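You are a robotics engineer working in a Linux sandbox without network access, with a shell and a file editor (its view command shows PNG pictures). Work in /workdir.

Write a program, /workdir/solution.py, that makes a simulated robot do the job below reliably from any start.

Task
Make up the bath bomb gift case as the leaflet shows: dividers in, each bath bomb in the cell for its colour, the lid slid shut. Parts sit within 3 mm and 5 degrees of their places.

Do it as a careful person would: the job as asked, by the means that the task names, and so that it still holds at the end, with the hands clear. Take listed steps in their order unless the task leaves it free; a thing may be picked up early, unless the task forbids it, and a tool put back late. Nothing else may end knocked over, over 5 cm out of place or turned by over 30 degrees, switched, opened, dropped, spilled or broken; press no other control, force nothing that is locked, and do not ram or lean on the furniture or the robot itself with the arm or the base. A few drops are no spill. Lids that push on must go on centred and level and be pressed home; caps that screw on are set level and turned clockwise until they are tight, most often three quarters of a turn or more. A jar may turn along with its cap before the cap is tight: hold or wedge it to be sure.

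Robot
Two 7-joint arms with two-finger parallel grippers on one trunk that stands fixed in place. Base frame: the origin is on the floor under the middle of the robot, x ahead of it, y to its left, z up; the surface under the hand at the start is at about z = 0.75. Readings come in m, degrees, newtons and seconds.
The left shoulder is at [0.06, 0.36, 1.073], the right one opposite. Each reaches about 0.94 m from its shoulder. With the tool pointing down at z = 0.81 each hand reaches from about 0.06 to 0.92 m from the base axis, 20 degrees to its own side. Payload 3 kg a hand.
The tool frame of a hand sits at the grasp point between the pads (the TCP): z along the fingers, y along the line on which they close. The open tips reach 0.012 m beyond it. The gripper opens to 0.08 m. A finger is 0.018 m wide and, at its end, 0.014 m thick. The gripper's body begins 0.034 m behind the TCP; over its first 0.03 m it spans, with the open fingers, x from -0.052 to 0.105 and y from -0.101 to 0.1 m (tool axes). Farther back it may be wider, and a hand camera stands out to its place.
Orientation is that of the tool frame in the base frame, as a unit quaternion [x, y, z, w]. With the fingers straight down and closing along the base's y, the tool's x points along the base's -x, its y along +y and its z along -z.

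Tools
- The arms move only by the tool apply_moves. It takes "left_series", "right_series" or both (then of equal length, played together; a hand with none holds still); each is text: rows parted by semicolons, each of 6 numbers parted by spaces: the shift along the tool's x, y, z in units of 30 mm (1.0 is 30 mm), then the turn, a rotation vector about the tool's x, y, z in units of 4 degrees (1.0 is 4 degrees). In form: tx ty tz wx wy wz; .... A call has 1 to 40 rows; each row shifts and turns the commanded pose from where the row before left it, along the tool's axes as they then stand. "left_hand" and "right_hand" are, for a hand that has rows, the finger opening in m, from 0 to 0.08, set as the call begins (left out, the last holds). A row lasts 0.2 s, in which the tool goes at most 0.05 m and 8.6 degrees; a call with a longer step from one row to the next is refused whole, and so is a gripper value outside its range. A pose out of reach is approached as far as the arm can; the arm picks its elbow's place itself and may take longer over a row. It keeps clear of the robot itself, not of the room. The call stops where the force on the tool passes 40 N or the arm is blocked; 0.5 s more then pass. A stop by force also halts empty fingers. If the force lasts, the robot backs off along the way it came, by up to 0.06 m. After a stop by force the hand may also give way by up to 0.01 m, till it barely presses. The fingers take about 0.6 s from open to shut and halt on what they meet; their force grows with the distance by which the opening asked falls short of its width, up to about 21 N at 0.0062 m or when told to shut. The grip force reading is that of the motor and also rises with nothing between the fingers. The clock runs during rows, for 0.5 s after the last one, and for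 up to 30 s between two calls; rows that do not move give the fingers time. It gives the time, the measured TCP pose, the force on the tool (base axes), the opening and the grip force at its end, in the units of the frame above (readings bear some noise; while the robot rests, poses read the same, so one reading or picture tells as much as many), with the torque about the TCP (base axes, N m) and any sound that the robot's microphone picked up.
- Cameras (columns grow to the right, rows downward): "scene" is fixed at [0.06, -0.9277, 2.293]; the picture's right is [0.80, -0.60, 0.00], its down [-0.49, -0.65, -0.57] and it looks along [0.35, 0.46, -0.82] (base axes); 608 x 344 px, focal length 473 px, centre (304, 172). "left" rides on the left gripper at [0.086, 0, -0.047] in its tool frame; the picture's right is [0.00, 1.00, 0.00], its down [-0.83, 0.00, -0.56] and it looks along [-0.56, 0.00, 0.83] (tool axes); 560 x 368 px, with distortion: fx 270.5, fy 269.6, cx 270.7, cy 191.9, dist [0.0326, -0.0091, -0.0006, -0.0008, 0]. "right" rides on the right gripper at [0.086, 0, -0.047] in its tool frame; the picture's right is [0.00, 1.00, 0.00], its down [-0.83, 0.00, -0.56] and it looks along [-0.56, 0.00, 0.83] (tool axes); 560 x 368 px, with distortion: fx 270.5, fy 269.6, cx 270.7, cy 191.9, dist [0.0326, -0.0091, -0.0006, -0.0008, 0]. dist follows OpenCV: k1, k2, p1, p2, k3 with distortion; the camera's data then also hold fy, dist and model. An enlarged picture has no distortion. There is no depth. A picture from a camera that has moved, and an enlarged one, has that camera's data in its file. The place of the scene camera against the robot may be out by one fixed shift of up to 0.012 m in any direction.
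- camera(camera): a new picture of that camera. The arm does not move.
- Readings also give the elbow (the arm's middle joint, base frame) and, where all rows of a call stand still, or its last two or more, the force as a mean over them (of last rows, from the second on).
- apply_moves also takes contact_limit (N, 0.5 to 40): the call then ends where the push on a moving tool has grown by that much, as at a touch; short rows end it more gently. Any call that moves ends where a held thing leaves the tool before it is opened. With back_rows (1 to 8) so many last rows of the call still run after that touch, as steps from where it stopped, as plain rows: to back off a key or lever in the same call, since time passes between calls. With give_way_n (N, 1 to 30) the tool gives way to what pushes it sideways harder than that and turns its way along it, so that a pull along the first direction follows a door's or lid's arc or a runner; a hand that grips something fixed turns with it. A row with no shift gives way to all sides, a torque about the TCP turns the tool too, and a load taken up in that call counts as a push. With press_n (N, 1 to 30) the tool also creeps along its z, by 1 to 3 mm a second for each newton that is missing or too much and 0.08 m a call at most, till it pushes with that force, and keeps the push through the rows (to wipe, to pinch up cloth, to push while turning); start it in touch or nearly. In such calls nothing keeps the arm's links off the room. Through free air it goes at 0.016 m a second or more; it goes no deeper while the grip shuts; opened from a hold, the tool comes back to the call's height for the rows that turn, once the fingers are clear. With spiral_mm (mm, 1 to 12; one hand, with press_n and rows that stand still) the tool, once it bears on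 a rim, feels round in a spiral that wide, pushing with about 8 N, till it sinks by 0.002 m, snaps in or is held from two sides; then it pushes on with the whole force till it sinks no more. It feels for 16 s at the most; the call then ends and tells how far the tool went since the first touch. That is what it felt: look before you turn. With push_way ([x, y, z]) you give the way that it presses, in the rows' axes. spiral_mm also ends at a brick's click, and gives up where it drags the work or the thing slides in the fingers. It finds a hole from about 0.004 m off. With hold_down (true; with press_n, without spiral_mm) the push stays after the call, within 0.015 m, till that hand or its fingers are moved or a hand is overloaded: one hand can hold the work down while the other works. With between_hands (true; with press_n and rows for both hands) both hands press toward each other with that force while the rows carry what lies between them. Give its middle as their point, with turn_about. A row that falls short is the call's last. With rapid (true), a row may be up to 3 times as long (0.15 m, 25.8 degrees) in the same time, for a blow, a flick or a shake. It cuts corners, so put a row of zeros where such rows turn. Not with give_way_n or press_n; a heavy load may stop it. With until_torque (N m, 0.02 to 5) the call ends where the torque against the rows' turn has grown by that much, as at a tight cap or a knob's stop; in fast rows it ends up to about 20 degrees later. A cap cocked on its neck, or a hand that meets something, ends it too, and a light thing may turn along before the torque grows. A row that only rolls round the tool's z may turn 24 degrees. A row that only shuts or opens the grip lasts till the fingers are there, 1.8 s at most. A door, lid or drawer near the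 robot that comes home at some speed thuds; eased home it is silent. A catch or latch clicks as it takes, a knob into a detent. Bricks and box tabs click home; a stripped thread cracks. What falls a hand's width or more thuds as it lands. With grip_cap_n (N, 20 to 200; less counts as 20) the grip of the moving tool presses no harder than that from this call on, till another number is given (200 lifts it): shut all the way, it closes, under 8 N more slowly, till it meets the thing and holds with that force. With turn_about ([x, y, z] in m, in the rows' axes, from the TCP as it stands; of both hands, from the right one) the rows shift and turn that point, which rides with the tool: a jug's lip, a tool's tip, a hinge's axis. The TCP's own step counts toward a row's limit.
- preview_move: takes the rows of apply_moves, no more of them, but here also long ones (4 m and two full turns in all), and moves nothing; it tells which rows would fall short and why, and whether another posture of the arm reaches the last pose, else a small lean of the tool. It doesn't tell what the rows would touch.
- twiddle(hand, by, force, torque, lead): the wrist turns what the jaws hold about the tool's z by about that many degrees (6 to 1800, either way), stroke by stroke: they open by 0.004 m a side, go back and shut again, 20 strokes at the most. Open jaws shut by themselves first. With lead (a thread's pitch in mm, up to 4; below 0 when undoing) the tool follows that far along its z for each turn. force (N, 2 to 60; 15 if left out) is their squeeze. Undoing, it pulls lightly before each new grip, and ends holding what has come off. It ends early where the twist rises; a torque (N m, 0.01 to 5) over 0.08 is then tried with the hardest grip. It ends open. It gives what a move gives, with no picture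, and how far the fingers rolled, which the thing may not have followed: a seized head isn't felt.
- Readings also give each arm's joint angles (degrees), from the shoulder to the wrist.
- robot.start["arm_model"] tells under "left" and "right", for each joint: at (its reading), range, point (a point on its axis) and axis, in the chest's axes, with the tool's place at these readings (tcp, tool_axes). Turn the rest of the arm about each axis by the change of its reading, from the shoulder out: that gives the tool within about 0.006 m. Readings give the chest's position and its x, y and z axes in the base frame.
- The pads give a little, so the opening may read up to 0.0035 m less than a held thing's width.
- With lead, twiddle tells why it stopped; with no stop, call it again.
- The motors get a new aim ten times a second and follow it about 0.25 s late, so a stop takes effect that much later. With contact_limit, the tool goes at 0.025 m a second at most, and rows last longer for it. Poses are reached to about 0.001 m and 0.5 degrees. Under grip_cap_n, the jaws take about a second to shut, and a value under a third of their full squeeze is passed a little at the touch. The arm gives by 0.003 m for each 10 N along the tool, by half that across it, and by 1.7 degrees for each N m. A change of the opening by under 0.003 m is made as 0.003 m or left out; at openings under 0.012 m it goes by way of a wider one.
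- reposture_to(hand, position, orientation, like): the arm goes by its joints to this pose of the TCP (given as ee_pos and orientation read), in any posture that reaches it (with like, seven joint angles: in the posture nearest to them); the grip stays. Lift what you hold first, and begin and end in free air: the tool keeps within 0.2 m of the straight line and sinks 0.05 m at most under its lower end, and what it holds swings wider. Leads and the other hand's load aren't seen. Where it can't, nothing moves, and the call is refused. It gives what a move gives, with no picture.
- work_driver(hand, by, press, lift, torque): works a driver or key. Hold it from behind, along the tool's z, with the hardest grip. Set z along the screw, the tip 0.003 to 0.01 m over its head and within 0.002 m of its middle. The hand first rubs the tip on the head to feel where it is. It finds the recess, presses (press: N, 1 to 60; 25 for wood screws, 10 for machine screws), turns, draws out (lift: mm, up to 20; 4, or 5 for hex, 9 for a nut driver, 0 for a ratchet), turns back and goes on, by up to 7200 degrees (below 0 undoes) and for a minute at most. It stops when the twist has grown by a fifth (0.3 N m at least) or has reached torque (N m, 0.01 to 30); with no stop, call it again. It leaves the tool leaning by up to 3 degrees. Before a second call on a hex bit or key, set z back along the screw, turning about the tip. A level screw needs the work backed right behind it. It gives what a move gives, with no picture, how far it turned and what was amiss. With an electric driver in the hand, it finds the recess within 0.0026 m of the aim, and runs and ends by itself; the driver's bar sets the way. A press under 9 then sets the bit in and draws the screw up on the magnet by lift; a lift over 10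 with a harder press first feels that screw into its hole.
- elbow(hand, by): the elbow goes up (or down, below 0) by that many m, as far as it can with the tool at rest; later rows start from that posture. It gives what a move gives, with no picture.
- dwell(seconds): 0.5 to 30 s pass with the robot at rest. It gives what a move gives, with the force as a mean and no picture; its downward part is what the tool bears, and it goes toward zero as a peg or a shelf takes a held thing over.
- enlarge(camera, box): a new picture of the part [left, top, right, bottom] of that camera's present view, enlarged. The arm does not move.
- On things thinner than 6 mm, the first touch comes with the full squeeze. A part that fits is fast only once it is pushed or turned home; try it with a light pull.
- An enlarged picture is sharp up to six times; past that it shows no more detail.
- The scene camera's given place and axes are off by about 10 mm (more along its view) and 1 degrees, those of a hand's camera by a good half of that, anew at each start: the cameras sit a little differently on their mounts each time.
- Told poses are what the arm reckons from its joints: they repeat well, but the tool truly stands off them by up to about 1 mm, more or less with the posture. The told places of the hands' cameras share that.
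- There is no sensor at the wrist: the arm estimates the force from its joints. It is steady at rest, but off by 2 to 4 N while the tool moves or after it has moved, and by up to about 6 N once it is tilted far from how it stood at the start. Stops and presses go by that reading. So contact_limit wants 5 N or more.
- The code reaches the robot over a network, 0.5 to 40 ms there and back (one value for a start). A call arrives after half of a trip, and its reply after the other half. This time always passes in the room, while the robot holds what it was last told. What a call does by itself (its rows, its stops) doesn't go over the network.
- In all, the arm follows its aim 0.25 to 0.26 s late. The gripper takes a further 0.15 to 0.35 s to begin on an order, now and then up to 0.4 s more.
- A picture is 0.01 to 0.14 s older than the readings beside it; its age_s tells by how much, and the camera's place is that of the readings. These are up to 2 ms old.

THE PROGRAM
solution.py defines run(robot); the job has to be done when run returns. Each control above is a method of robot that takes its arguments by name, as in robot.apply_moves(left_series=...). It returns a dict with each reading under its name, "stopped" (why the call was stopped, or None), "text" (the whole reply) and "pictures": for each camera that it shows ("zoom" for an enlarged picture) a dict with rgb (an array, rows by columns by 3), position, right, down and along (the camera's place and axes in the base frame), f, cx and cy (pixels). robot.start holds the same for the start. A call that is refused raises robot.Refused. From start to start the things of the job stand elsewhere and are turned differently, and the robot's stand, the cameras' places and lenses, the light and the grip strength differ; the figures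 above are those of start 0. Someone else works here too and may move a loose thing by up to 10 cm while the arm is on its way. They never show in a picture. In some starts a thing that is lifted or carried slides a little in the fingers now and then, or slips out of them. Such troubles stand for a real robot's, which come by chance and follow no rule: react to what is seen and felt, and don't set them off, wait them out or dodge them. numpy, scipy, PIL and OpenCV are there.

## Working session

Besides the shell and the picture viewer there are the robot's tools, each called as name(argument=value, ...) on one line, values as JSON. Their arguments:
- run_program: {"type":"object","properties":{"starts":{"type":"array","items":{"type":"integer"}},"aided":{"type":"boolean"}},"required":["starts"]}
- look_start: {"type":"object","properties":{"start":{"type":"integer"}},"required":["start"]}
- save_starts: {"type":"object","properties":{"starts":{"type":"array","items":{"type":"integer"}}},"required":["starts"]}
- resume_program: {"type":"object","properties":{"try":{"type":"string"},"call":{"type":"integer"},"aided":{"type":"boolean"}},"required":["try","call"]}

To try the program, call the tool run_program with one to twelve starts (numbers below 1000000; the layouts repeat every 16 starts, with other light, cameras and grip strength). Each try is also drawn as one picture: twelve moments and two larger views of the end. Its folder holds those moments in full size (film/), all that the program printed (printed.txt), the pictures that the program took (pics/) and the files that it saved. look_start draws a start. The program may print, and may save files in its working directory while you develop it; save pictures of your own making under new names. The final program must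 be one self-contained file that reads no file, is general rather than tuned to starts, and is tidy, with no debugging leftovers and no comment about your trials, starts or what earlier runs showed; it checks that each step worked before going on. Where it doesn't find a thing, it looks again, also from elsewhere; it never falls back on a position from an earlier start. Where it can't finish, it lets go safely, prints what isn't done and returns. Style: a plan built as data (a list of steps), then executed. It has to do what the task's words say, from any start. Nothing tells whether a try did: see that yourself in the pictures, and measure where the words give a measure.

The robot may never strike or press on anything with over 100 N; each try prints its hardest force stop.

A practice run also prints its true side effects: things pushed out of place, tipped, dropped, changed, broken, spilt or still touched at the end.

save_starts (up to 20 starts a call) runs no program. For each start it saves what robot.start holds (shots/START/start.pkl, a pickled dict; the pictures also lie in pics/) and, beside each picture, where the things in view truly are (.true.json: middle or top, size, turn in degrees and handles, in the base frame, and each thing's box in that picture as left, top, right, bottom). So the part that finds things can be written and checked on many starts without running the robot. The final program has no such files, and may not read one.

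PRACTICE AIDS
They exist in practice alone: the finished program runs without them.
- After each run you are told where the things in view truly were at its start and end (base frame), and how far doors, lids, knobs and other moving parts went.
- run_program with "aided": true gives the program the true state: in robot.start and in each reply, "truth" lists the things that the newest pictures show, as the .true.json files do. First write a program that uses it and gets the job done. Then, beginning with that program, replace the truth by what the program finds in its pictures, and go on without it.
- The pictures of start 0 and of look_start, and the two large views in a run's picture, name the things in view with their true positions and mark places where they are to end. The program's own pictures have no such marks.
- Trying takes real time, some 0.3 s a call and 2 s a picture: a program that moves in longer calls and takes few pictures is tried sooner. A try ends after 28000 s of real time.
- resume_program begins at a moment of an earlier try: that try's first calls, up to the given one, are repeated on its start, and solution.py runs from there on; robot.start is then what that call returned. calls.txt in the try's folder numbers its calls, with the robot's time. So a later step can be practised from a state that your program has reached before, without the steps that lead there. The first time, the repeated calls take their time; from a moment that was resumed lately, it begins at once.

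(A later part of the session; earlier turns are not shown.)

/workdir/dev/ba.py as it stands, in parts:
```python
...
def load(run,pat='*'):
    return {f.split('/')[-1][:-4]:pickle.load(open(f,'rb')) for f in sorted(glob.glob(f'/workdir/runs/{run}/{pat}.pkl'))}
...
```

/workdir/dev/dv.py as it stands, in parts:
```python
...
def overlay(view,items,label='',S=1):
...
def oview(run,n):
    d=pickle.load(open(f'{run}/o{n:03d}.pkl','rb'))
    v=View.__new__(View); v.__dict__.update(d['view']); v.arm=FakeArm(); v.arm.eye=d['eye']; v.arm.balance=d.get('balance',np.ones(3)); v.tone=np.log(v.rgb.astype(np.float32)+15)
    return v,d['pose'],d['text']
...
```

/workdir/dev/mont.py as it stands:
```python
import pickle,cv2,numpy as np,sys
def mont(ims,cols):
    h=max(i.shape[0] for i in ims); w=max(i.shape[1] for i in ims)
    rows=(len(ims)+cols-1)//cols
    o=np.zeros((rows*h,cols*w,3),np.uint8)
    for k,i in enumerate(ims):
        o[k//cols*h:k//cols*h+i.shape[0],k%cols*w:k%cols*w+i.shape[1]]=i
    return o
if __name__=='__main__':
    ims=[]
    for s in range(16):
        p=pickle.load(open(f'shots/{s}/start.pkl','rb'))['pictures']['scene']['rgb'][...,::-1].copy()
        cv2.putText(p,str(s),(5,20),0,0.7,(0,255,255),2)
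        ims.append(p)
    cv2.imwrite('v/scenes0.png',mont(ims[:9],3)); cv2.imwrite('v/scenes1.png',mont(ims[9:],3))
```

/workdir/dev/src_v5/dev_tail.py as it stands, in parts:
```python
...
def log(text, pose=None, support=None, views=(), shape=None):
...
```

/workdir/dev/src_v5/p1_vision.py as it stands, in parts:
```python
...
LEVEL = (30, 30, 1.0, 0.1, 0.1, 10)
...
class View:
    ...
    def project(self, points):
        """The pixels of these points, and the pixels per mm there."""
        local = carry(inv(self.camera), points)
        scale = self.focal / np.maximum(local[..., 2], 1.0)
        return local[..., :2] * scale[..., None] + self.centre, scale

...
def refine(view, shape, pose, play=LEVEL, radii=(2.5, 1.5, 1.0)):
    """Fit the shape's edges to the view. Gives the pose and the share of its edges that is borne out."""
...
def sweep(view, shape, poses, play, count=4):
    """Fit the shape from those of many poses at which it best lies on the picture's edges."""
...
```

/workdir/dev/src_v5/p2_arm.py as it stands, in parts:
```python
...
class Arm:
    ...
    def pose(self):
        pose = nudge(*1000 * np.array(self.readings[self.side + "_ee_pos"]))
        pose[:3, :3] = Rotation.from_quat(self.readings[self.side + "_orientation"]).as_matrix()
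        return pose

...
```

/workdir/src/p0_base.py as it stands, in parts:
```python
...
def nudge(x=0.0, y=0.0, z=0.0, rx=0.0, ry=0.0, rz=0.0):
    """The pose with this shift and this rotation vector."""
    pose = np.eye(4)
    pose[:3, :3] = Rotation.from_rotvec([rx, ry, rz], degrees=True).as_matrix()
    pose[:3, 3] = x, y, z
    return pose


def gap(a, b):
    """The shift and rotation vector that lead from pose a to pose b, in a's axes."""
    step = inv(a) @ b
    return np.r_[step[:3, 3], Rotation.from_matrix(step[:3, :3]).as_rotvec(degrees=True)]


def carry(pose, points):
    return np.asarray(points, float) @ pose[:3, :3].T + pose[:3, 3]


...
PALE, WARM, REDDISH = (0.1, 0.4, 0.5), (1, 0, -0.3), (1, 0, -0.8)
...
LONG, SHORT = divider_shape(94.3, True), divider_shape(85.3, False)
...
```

View /workdir/v/a.png

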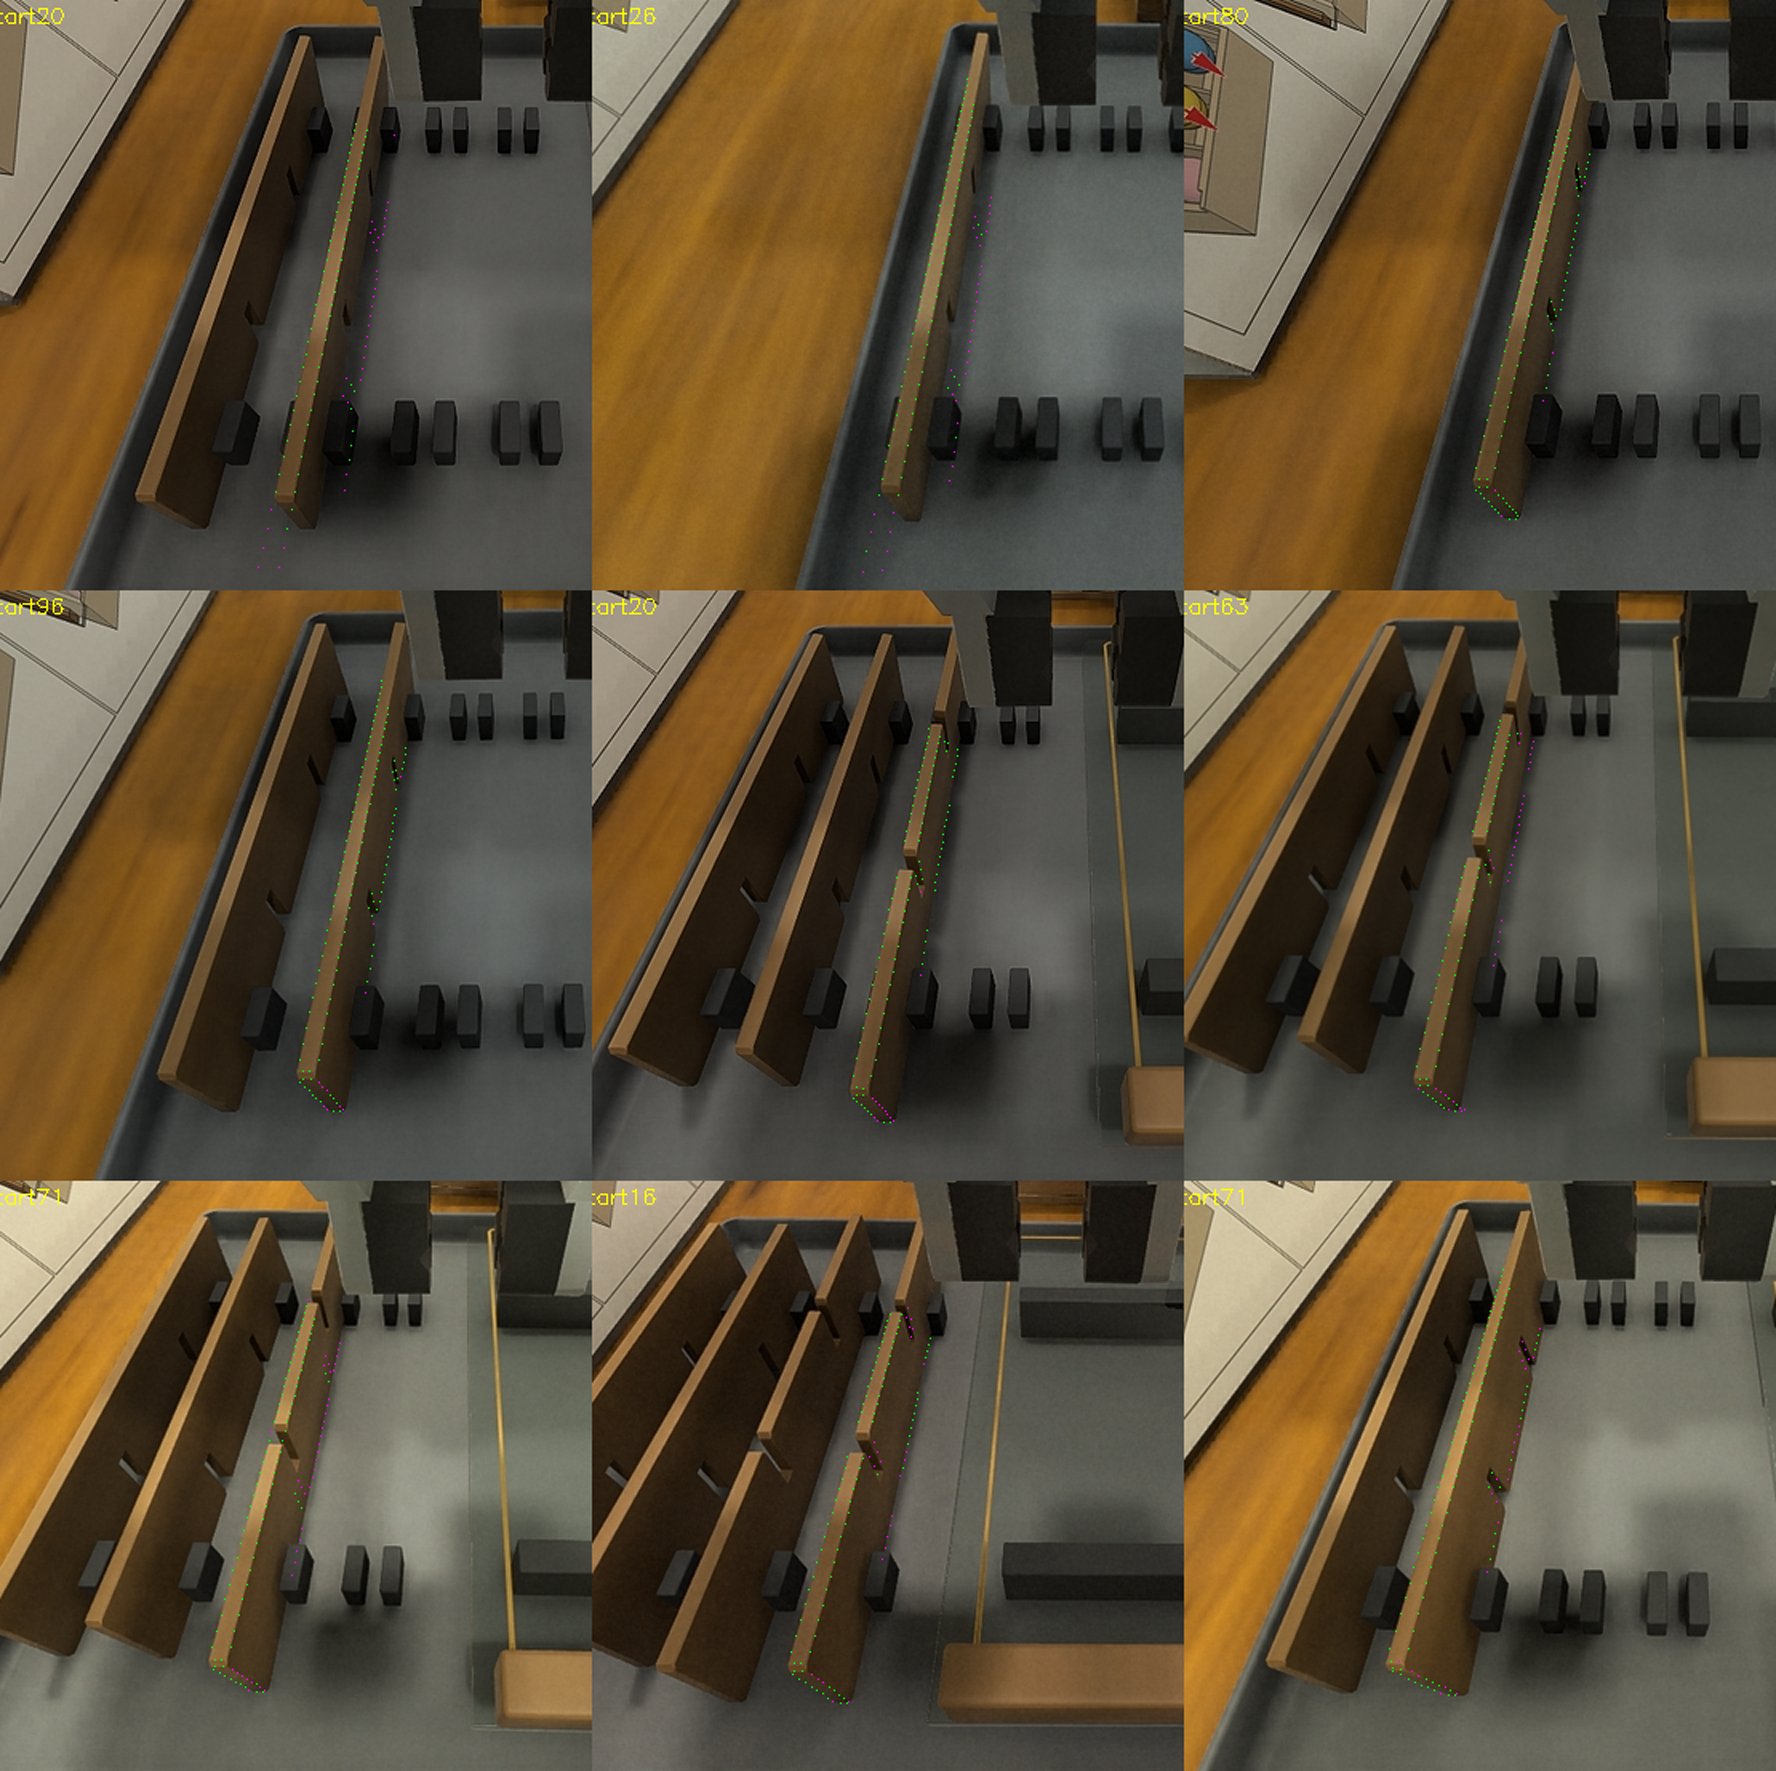

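```bash
cd /workdir; cat > dev/t_len.py <<'E'
exec(open('/workdir/dev/dv.py').read())
import re,os
from multiprocessing import Pool
cv2.setNumThreads(1)
items=[]
for r in sorted(glob.glob('/workdir/runs/0[2-9]*_start*')):
    if not os.path.exists(r+'/log.txt') or 'start71' in r and r[-11:-8]>'031': continue
    kind=None
    for l in open(r+'/log.txt'):
        if l.startswith('====='): kind='long' if 'long' in l else 'short'
        m=re.match(r'divider \[.*sup ([\d.]+)\s+#(\d+)',l)
        if m: items.append((r,int(m.group(2)),kind,float(m.group(1))))
print(len(items))
def f(it):
    r,n,kind,sup=it
    try: v,pose,text=oview(r,n)
    except Exception as e: return None
    shape=LONG if kind=='long' else SHORT
    t=time.process_time()
    c=sweep(v,shape,[pose@nudge(y=y,ry=ry) for y in range(-25,26) for ry in np.arange(-9,9.1,1.5)],(30,30,1,0.1,3,10),count=6)
    t2=time.process_time()-t
    return r[-11:],n,kind,sup,c[1],*gap(pose,c[0])[[0,1,2,4,5]],t2
with Pool(os.cpu_count()) as p: R=[x for x in p.map(f,items) if x]
pickle.dump(R,open('/workdir/dev/t_len.pkl','wb'))
A=np.array([x[3:] for x in R if x[3]>0.5])
print('pct\n',np.percentile(A,[0,1,5,50,95,99,100],axis=0).round(2))
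for x in R:
    if abs(x[6])>0.4 or x[4]<0.78 or abs(x[8])>3: print(x[:3],np.round(x[3:],2))
E
time python3 dev/t_len.py
```

```text
505
pct
 [[  0.65   0.77  -0.29 -15.35  -0.35  -8.12  -0.15   0.25]
 [  0.69   0.8   -0.23  -2.65  -0.25  -5.79  -0.1    0.25]
 [  0.79   0.81  -0.13  -0.98  -0.18  -5.25  -0.05   0.26]
 [  0.85   0.85  -0.01  -0.03  -0.02  -0.2   -0.01   0.3 ]
 [  0.92   0.92   0.07   0.05   0.21   0.14   0.02   0.42]
 [  0.93   0.93   0.11   0.13   0.28   0.56   0.06   0.43]
 [  0.94   0.94   0.2    0.65   0.36   5.48   0.19   0.48]]
('020_start27', 22, 'long') [ 0.84  0.84  0.02 -1.1  -0.04 -5.07  0.    0.34]
('021_start34', 13, 'long') [ 0.78  0.77 -0.09 -0.23  0.01 -5.24 -0.07  0.38]
('021_start34', 20, 'long') [ 0.71  0.77 -0.14 -2.14  0.05 -0.51 -0.09  0.31]
('021_start34', 27, 'short') [ 0.65  0.87  0.2  -0.29  0.18 -8.12  0.19  0.35]
('021_start34', 33, 'short') [  0.26   0.33  -0.19 -12.89  -0.03  -0.73  -0.4    0.39]
('021_start34', 36, 'short') [  0.19   0.35   0.1  -12.1    0.02   7.96   1.01   0.27]
('021_start34', 39, 'short') [  0.22   0.35  -0.07 -17.35  -0.01   4.12   0.96   0.27]
('021_start34', 42, 'short') [  0.26   0.34  -0.27 -14.18   0.01   9.33  -0.85   0.42]
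('021_start43', 11, 'long') [ 0.84  0.85  0.04 -0.89 -0.03 -5.64  0.03  0.41]
('022_start34', 15, 'long') [ 0.79  0.81 -0.08 -0.9   0.06 -5.38 -0.06  0.27]
('022_start38', 31, 'short') [ 0.84  0.85  0.04 -0.51 -0.05 -4.41  0.02  0.33]
('022_start41', 15, 'long') [0.19 0.24 0.08 1.36 0.09 9.06 0.1  0.38]
('022_start45', 13, 'long') [ 0.79  0.82 -0.06 -0.56  0.13 -5.61 -0.01  0.34]
('022_start45', 21, 'long') [ 0.8   0.84 -0.02 -0.53  0.1  -5.16  0.04  0.33]
('022_start47', 15, 'long') [ 0.78  0.8  -0.04 -0.77  0.04 -4.95 -0.03  0.41]
('024_start34', 16, 'long') [ 0.81  0.81 -0.01 -0.35 -0.01 -5.62  0.    0.29]
('024_start34', 22, 'long') [ 0.82  0.83 -0.   -0.36  0.   -5.63  0.01  0.41]
('024_start51', 21, 'long') [ 0.82  0.82  0.   -1.08 -0.04 -5.24 -0.02  0.42]
('024_start55', 14, 'long') [ 0.81  0.81  0.01 -0.7  -0.05 -4.78 -0.01  0.42]
('025_start16', 29, 'long') [ 0.81  0.8   0.06 -2.16 -0.29 -0.66 -0.07  0.34]
('025_start16', 30, 'long') [ 0.8   0.79  0.13 -2.6  -0.35 -1.58  0.    0.35]
('025_start17', 14, 'long') [ 0.8   0.82  0.   -0.8  -0.03 -5.1  -0.02  0.32]
('025_start17', 15, 'long') [ 0.81  0.84  0.03 -0.51 -0.03 -4.9   0.04  0.36]
('025_start17', 21, 'long') [ 0.86  0.87 -0.   -0.84  0.03 -5.45  0.01  0.34]
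('025_start20', 21, 'long') [ 0.71  0.92  0.09 -2.4  -0.18 -5.02  0.02  0.27]
('025_start20', 27, 'short') [ 0.66  0.89  0.02 -0.31 -0.06 -7.32  0.01  0.27]
('025_start23', 14, 'long') [ 0.82  0.85  0.03 -1.18 -0.03 -4.61  0.02  0.38]
('025_start23', 28, 'long') [ 0.83  0.86  0.01 -1.   -0.02 -4.87  0.    0.27]
('025_start26', 40, 'short') [ 0.69  0.89  0.03 -0.28 -0.09 -6.64  0.02  0.28]
('025_start31', 14, 'long') [ 0.81  0.82 -0.04  0.29  0.18  4.17  0.01  0.28]
('025_start31', 21, 'long') [ 0.78  0.85  0.04 -0.87 -0.01 -4.7   0.03  0.29]
('025_start31', 26, 'long') [ 0.78  0.82  0.06 -0.73 -0.01 -4.72  0.05  0.36]
('025_start31', 33, 'long') [ 0.81  0.85  0.05 -0.96  0.03 -4.48  0.06  0.38]
('025_start31', 48, 'long') [ 0.79  0.83 -0.07  0.38  0.17  4.02 -0.04  0.3 ]
('026_start17', 14, 'long') [ 0.84  0.86  0.03 -0.82 -0.02 -5.03  0.02  0.32]
('026_start17', 15, 'long') [ 0.82  0.84 -0.05 -0.78 -0.   -5.57 -0.04  0.31]
('026_start23', 14, 'long') [ 0.82  0.83  0.01 -1.05 -0.08 -4.62 -0.02  0.33]
('026_start23', 21, 'long') [ 0.83  0.83 -0.01 -1.17 -0.05 -5.16 -0.03  0.37]
('026_start31', 14, 'long') [ 0.85  0.85 -0.04 -0.99 -0.03 -5.04 -0.06  0.29]
('027_start17', 14, 'long') [ 0.8   0.86 -0.05 -0.87  0.   -5.37 -0.05  0.25]
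('027_start17', 23, 'long') [ 0.83  0.86  0.03 -0.64 -0.03 -5.26  0.02  0.43]
('027_start23', 14, 'long') [ 0.82  0.86  0.02 -1.15 -0.08 -4.89 -0.    0.27]
('027_start23', 23, 'long') [ 0.82  0.85  0.02 -1.09 -0.08 -5.01 -0.01  0.27]
('027_start34', 14, 'long') [ 0.76  0.82  0.02 -0.37  0.04 -5.04  0.04  0.3 ]
('027_start34', 15, 'long') [ 0.79  0.8  -0.07 -0.76  0.03 -5.55 -0.05  0.3 ]
('028_start57', 21, 'long') [ 0.83  0.84 -0.04 -0.98 -0.01 -4.82 -0.06  0.27]
('028_start57', 26, 'long') [ 0.84  0.83 -0.01 -1.   -0.02 -5.17 -0.02  0.3 ]
('028_start63', 21, 'long') [ 0.71  0.91  0.05 -0.28 -0.14 -5.86  0.02  0.27]
('028_start64', 15, 'long') [ 0.77  0.82  0.01 -0.54 -0.04 -4.49  0.    0.4 ]
('028_start64', 21, 'long') [ 0.81  0.81 -0.07 -1.11  0.06 -6.56 -0.04  0.29]
('028_start65', 14, 'long') [ 0.81  0.84  0.03 -0.75 -0.08 -5.08 -0.01  0.29]
('028_start66', 14, 'long') [ 0.87  0.87 -0.02 -0.79  0.02 -5.24 -0.01  0.27]
('028_start66', 21, 'long') [ 0.88  0.89 -0.04 -0.72  0.01 -5.34 -0.03  0.27]
('028_start67', 14, 'long') [ 0.82  0.82 -0.06 -0.58  0.01 -4.74 -0.04  0.29]
('028_start67', 15, 'long') [ 0.81  0.82 -0.05 -0.78 -0.01 -5.22 -0.04  0.26]
('028_start67', 21, 'long') [ 0.82  0.85 -0.06 -0.95 -0.02 -5.03 -0.07  0.26]
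('030_start65', 21, 'long') [ 0.82  0.84  0.03 -0.99 -0.05 -5.72  0.    0.34]
('030_start71', 14, 'long') [ 0.82  0.83 -0.03 -0.37  0.03 -3.18 -0.    0.28]
('030_start71', 21, 'long') [ 0.82  0.81  0.06  0.65 -0.11  5.48  0.04  0.27]
('030_start78', 21, 'long') [ 0.8   0.81  0.02 -0.93 -0.07 -5.4  -0.    0.33]
('030_start79', 14, 'long') [ 0.81  0.82  0.04 -0.82 -0.08 -4.95  0.    0.26]
('030_start79', 21, 'long') [ 0.83  0.84  0.02 -0.77 -0.06 -5.15 -0.    0.3 ]
('030_start80', 21, 'long') [ 0.73  0.92  0.12 -0.28 -0.16 -5.78  0.08  0.35]
('030_start80', 33, 'short') [ 0.69  0.94  0.09 -0.56 -0.17 -5.04  0.06  0.27]
('036_start75', 12, 'long') [ 0.85  0.86  0.08 -0.65 -0.04 -5.31  0.07  0.32]
('036_start75', 19, 'long') [ 0.85  0.86  0.06 -0.64 -0.07 -5.37  0.03  0.25]
('036_start81', 31, 'long') [  0.27   0.34  -0.09 -19.18   0.03   9.22  -0.44   0.25]
('036_start81', 37, 'long') [  0.3    0.35   0.1  -20.66  -0.01   6.59  -0.1    0.38]
('036_start81', 43, 'long') [  0.26   0.35   0.55 -24.93  -0.04   6.67   0.23   0.3 ]
('036_start81', 49, 'long') [  0.31   0.34   0.35 -10.35  -0.01   2.69   0.21   0.26]
('036_start82', 14, 'long') [ 0.84  0.88  0.02 -0.86 -0.04 -5.29  0.01  0.28]
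('036_start82', 21, 'long') [ 0.86  0.88  0.03 -0.77 -0.06 -5.16  0.    0.28]
('036_start83', 14, 'long') [ 0.84  0.84 -0.04 -1.13  0.02 -4.07 -0.02  0.27]
('036_start83', 21, 'long') [ 0.83  0.84 -0.03 -1.28 -0.02 -4.65 -0.02  0.27]
('036_start85', 21, 'long') [ 0.82  0.84 -0.01 -1.05 -0.03 -5.27 -0.01  0.28]
('041_start93', 22, 'long') [ 0.86  0.86  0.   -0.91 -0.03 -5.31 -0.01  0.33]
('041_start94', 14, 'long') [ 0.8   0.82 -0.03 -0.62  0.04 -4.49 -0.    0.27]
('041_start94', 15, 'long') [ 0.8   0.78 -0.04 -1.    0.08 -5.59 -0.    0.27]
('041_start94', 24, 'long') [ 0.81  0.84 -0.01 -0.8   0.03 -4.98  0.01  0.27]
('041_start96', 33, 'short') [ 0.7   0.92  0.02 -3.69 -0.08 -4.06 -0.01  0.29]
('041_start96', 50, 'short') [ 0.75  0.92  0.01 -3.61 -0.11 -0.4  -0.01  0.28]
('041_start96', 61, 'short') [  0.68   0.9   -0.04 -14.74  -0.01  -0.24  -0.03   0.35]
('041_start96', 72, 'short') [  0.68   0.92  -0.01 -14.68  -0.07  -0.26  -0.01   0.27]
('041_start96', 73, 'short') [  0.7    0.91  -0.03 -15.35  -0.04  -0.4   -0.03   0.27]
real	1m21.497s
user	2m35.893s
sys	0m5.242s
```

```bash
cd /workdir; cat > dev/t_len2.py <<'E'
exec(open('/workdir/dev/dv.py').read())
cases=[('036_start83',21,LONG),('041_start94',15,LONG),('036_start75',19,LONG),('030_start80',21,LONG)]
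ims=[]
for r,n,shape in cases:
    v,pose,text=oview('/workdir/runs/'+r,n)
    play=(30,30,1,0.1,3,10)
    c=sweep(v,shape,[pose@nudge(y=y,ry=ry) for y in range(-25,26) for ry in np.arange(-9,9.1,1.5)],(30,30,1,0.1,3,10),count=6)
    print(r,n,text,refine(v,shape,pose)[1].round(2),gap(pose,c[0]).round(2),c[1].round(2))
    S=3
    px=v.project(carry(pose,[(0,shape.half,-10)]))[0][0]
    x,y=int((560-px[0])*S),int((368-px[1])*S)
    row=[]
    for items in ([],[(shape,pose)],[(shape,c[0])]):
        im=overlay(v,items,r,S)
        im=cv2.copyMakeBorder(im,700,700,700,700,cv2.BORDER_CONSTANT)
        row.append(im[700+y-720+100:700+y+100,700+x-70:700+x+330])
    ims.append(np.hstack(row))
cv2.imwrite('/workdir/v/a.png',np.vstack([np.hstack(ims[i:i+2]) for i in (0,2)]))
E
python3 dev/t_len2.py
```

```text
036_start83 21 divider [ 0.9 -1.7 -0.2 -0.  -0.   0. ] 0.83 [-0.03 -1.28 -0.02 -0.   -4.65 -0.02] 0.84
041_start94 15 divider [ 0.  -1.  -0.  -0.  -0.   0.5] 0.8 [-0.04 -1.    0.08 -0.   -5.59 -0.  ] 0.78
036_start75 19 divider [ 0.9  0.6 -0.1 -0.   0.   0. ] 0.85 [ 0.06 -0.64 -0.07 -0.   -5.37  0.03] 0.86
030_start80 21 divider [-3.4 -0.2 -0.1  0.  -0.   0. ] 0.73 [ 0.12 -0.28 -0.16 -0.01 -5.78  0.08] 0.92
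```

View /workdir/v/a.png

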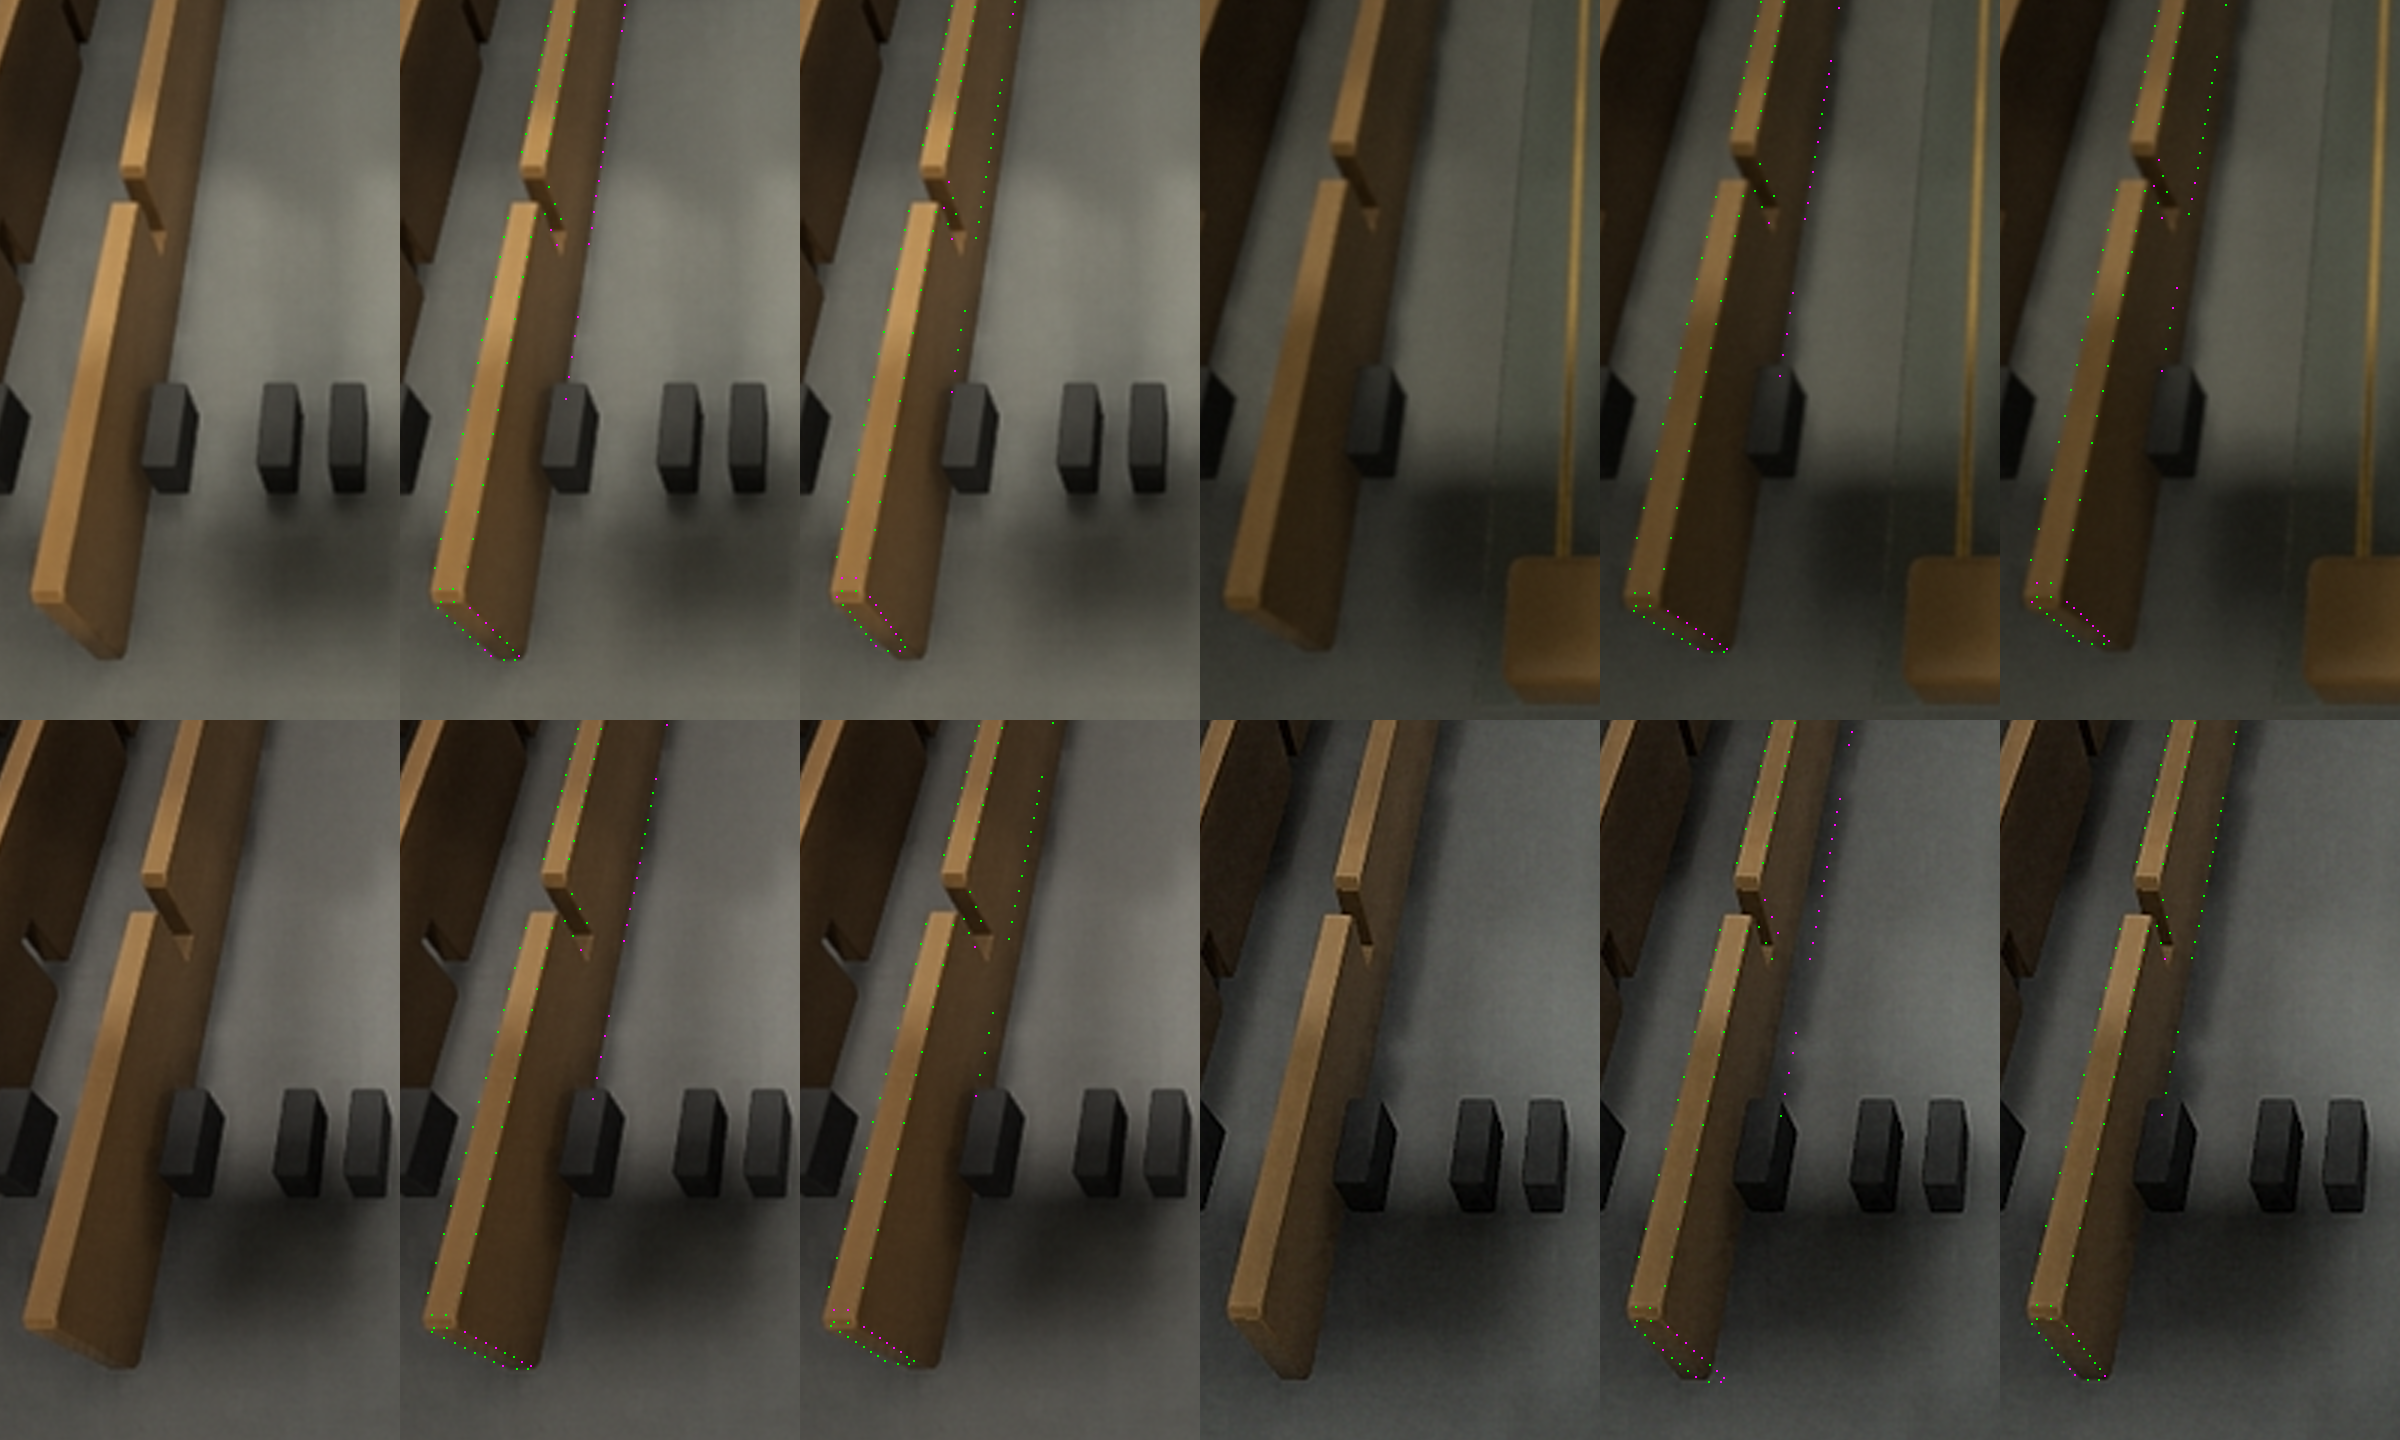

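```bash
cd /workdir; cat > dev/t_len3.py <<'E'
exec(open('/workdir/dev/dv.py').read())
import re,os,copy
from multiprocessing import Pool
cv2.setNumThreads(1)
R0=pickle.load(open('/workdir/dev/t_len.pkl','rb'))
items=[x for i,x in enumerate(R0) if x[3]>0.5 and (abs(x[6])>0.4 or abs(x[8])>1.5 or i%5==0)]
print(len(items))
def variant(shape,k):
    s=copy.deepcopy(shape)
    if k==1: s.tint=np.array(REDDISH,np.float32)
    if k==2: s.lit[s.points[:,2]<-31.9]=0
    if k==3: s.tint=np.array(REDDISH,np.float32); s.lit[s.points[:,2]<-31.9]=0
    return s
V={(n,k):variant(s,k) for n,s in (('long',LONG),('short',SHORT)) for k in (1,2,3)}
def f(it):
    r,n,kind,sup=it[:4]
    v,pose,text=oview('/workdir/runs/'+r,n)
    out=[]
    for k in (1,2):
        shape=V[kind,k]
        c=sweep(v,shape,[pose@nudge(y=y,ry=ry) for y in range(-25,26) for ry in np.arange(-9,9.1,1.5)],(30,30,1,0.1,3,10),count=6)
        u=sweep(v,shape,[pose@nudge(y=y) for y in range(-25,26)],LEVEL)
        out+=[u[1],gap(pose,u[0])[1],c[1],*gap(pose,c[0])[[1,4]]]
    return (r,n,kind,sup,*out)
with Pool(os.cpu_count()) as p: R=[x for x in p.map(f,items) if x]
A=np.array([x[3:] for x in R])
print('pct\n',np.percentile(A,[0,1,5,50,95,99,100],axis=0).round(2))
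print((abs(A[:,5])>1.5).sum(),(abs(A[:,10])>1.5).sum())
for x in R:
    if abs(x[7])>0.4 or abs(x[8])>1.5 or abs(x[12])>0.4 or abs(x[13])>1.5: print(x[:3],np.round(x[3:],2))
E
time python3 dev/t_len3.py
```

```text
161
pct
 [[  0.65   0.57 -15.4    0.74 -15.38  -8.11   0.73 -15.37   0.81 -15.36  -8.15]
 [  0.67   0.66 -14.71   0.74 -14.7   -6.93   0.74 -14.71   0.83 -14.71  -6.91]
 [  0.71   0.72  -0.16   0.77  -2.12  -5.28   0.81  -0.11   0.85  -0.75  -4.05]
 [  0.83   0.85  -0.02   0.85  -0.03  -0.24   0.92  -0.04   0.92  -0.04  -0.18]
 [  0.9    0.93   0.14   0.93   0.09   0.06   0.95   0.1    0.95   0.32   4.06]
 [  0.93   0.94  18.76   0.94   0.14   0.47   0.95  18.7    0.95   0.51   4.71]
 [  0.94   0.95  22.9    0.94   0.63   5.42   0.96  19.76   0.95   0.64   5.45]]
19 31
('021_start34', 20, 'long') [ 0.71  0.91 -2.05  0.91 -2.13 -0.55  0.86 -2.08  0.87 -2.16 -0.56]
('021_start34', 27, 'short') [ 0.65  0.71 18.21  0.92 -0.25 -8.11  0.73 18.26  0.9  -0.28 -8.15]
('021_start41', 20, 'long') [ 0.89  0.74  0.05  0.77  0.05 -0.05  0.91  0.03  0.91  0.26  3.99]
('022_start34', 15, 'long') [ 0.79  0.82  0.02  0.84 -0.54 -5.28  0.81 -0.04  0.85  0.27  4.06]
('022_start45', 13, 'long') [ 0.79  0.85  0.09  0.86  0.09 -0.6   0.85 -0.    0.9   0.24  3.06]
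('022_start45', 21, 'long') [ 0.8   0.84 -0.    0.84 -0.38 -5.21  0.85 -0.03  0.86 -0.01 -0.25]
('025_start16', 29, 'long') [ 0.81  0.72 -2.06  0.74 -2.12 -0.89  0.86  0.01  0.84 -2.18 -0.67]
('025_start16', 30, 'long') [ 0.8   0.76 -2.44  0.77 -2.46 -0.85  0.81 -2.46  0.81  0.17  3.62]
('025_start17', 14, 'long') [ 0.8   0.79  0.03  0.82 -0.7  -5.04  0.82 -0.04  0.87  0.27  3.78]
('025_start17', 15, 'long') [ 0.81  0.82  0.01  0.82 -0.51 -4.81  0.81 -0.04  0.86  0.33  4.64]
('025_start20', 15, 'long') [ 0.88  0.78  0.05  0.8  -0.67 -4.95  0.9  -0.05  0.9  -0.03  0.14]
('025_start20', 21, 'long') [ 0.71  0.66 -1.97  0.86 -2.31 -5.07  0.73  0.11  0.93 -2.4  -5.  ]
('025_start20', 27, 'short') [ 0.66  0.72  1.1   0.92 -0.27 -7.35  0.76 16.52  0.89 -0.31 -7.32]
('025_start26', 40, 'short') [ 0.69  0.72 19.57  0.88 -0.27 -6.66  0.75 19.36  0.91 -0.28 -6.64]
('025_start31', 14, 'long') [0.81 0.85 0.14 0.83 0.12 0.39 0.94 0.1  0.92 0.29 4.06]
('025_start31', 26, 'long') [0.78 0.84 0.12 0.82 0.12 0.48 0.93 0.1  0.91 0.57 4.37]
('025_start31', 48, 'long') [0.79 0.81 0.18 0.81 0.15 0.46 0.96 0.13 0.93 0.47 4.17]
('026_start17', 14, 'long') [ 0.84  0.83  0.02  0.84 -0.   -0.08  0.86 -0.02  0.87  0.31  4.01]
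('026_start17', 15, 'long') [ 0.82  0.83 -0.01  0.83 -0.66 -5.46  0.85 -0.02  0.87  0.4   4.81]
('027_start17', 14, 'long') [ 0.8   0.79 -0.01  0.81 -0.57 -5.32  0.82 -0.03  0.89  0.26  4.12]
('027_start17', 23, 'long') [ 0.83  0.81 -0.04  0.8  -0.05 -0.17  0.86 -0.04  0.88  0.29  4.24]
('027_start34', 15, 'long') [ 0.79  0.83 -0.04  0.83 -0.06 -0.25  0.81 -0.05  0.81  0.19  4.03]
('028_start57', 14, 'long') [ 0.86  0.8  -0.03  0.82 -0.02 -0.03  0.87 -0.06  0.88  0.38  3.88]
('028_start57', 21, 'long') [ 0.83  0.76 -0.04  0.76 -0.03 -0.19  0.85 -0.05  0.88  0.36  3.86]
('028_start57', 26, 'long') [ 0.84  0.77 -0.05  0.77 -0.04 -0.17  0.84 -0.06  0.87  0.29  3.68]
('028_start63', 21, 'long') [ 0.71  0.73  0.03  0.9  -0.24 -5.84  0.8  -0.05  0.94 -0.27 -5.8 ]
('028_start64', 15, 'long') [ 0.77  0.83 -0.02  0.84 -0.56 -4.46  0.81 -0.05  0.84  0.32  4.  ]
('028_start64', 21, 'long') [ 0.81  0.85 -0.03  0.85 -0.06 -0.26  0.86 -0.03  0.84  0.32  3.16]
('028_start65', 14, 'long') [ 0.81  0.76 -0.02  0.77 -0.7  -5.08  0.82 -0.05  0.84 -0.75 -5.08]
('030_start65', 21, 'long') [ 0.82  0.73 -0.03  0.74 -0.82 -5.64  0.83 -0.03  0.85  0.31  3.97]
('030_start71', 21, 'long') [ 0.82  0.57  0.27  0.74  0.63  5.42  0.83 -0.02  0.92  0.64  5.45]
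('030_start80', 21, 'long') [ 0.73  0.67 -0.08  0.85 -0.28 -5.81  0.82 -0.03  0.92 -0.29 -5.78]
('030_start80', 33, 'short') [ 0.69  0.69 22.9   0.93 -0.58 -5.04  0.76 19.76  0.94 -0.57 -5.04]
('041_start94', 15, 'long') [ 0.8   0.84  0.04  0.84  0.01 -0.25  0.83 -0.07  0.88  0.34  3.23]
('041_start96', 33, 'short') [ 0.7   0.7   0.04  0.91 -3.71 -4.09  0.77 -3.4   0.92 -3.71 -4.05]
('041_start96', 50, 'short') [ 0.75  0.91 -3.65  0.9  -3.65 -0.43  0.94 -3.61  0.94 -3.58 -0.37]
('041_start96', 61, 'short') [  0.68   0.91 -14.76   0.9  -14.75  -0.32   0.94 -14.75   0.94 -14.74  -0.27]
('041_start96', 72, 'short') [  0.68   0.9  -14.68   0.89 -14.67  -0.29   0.95 -14.69   0.94 -14.7   -0.28]
('041_start96', 73, 'short') [  0.7    0.9  -15.4    0.9  -15.38  -0.38   0.93 -15.37   0.94 -15.36  -0.4 ]
real	1m7.551s
user	2m9.971s
sys	0m2.501s
```

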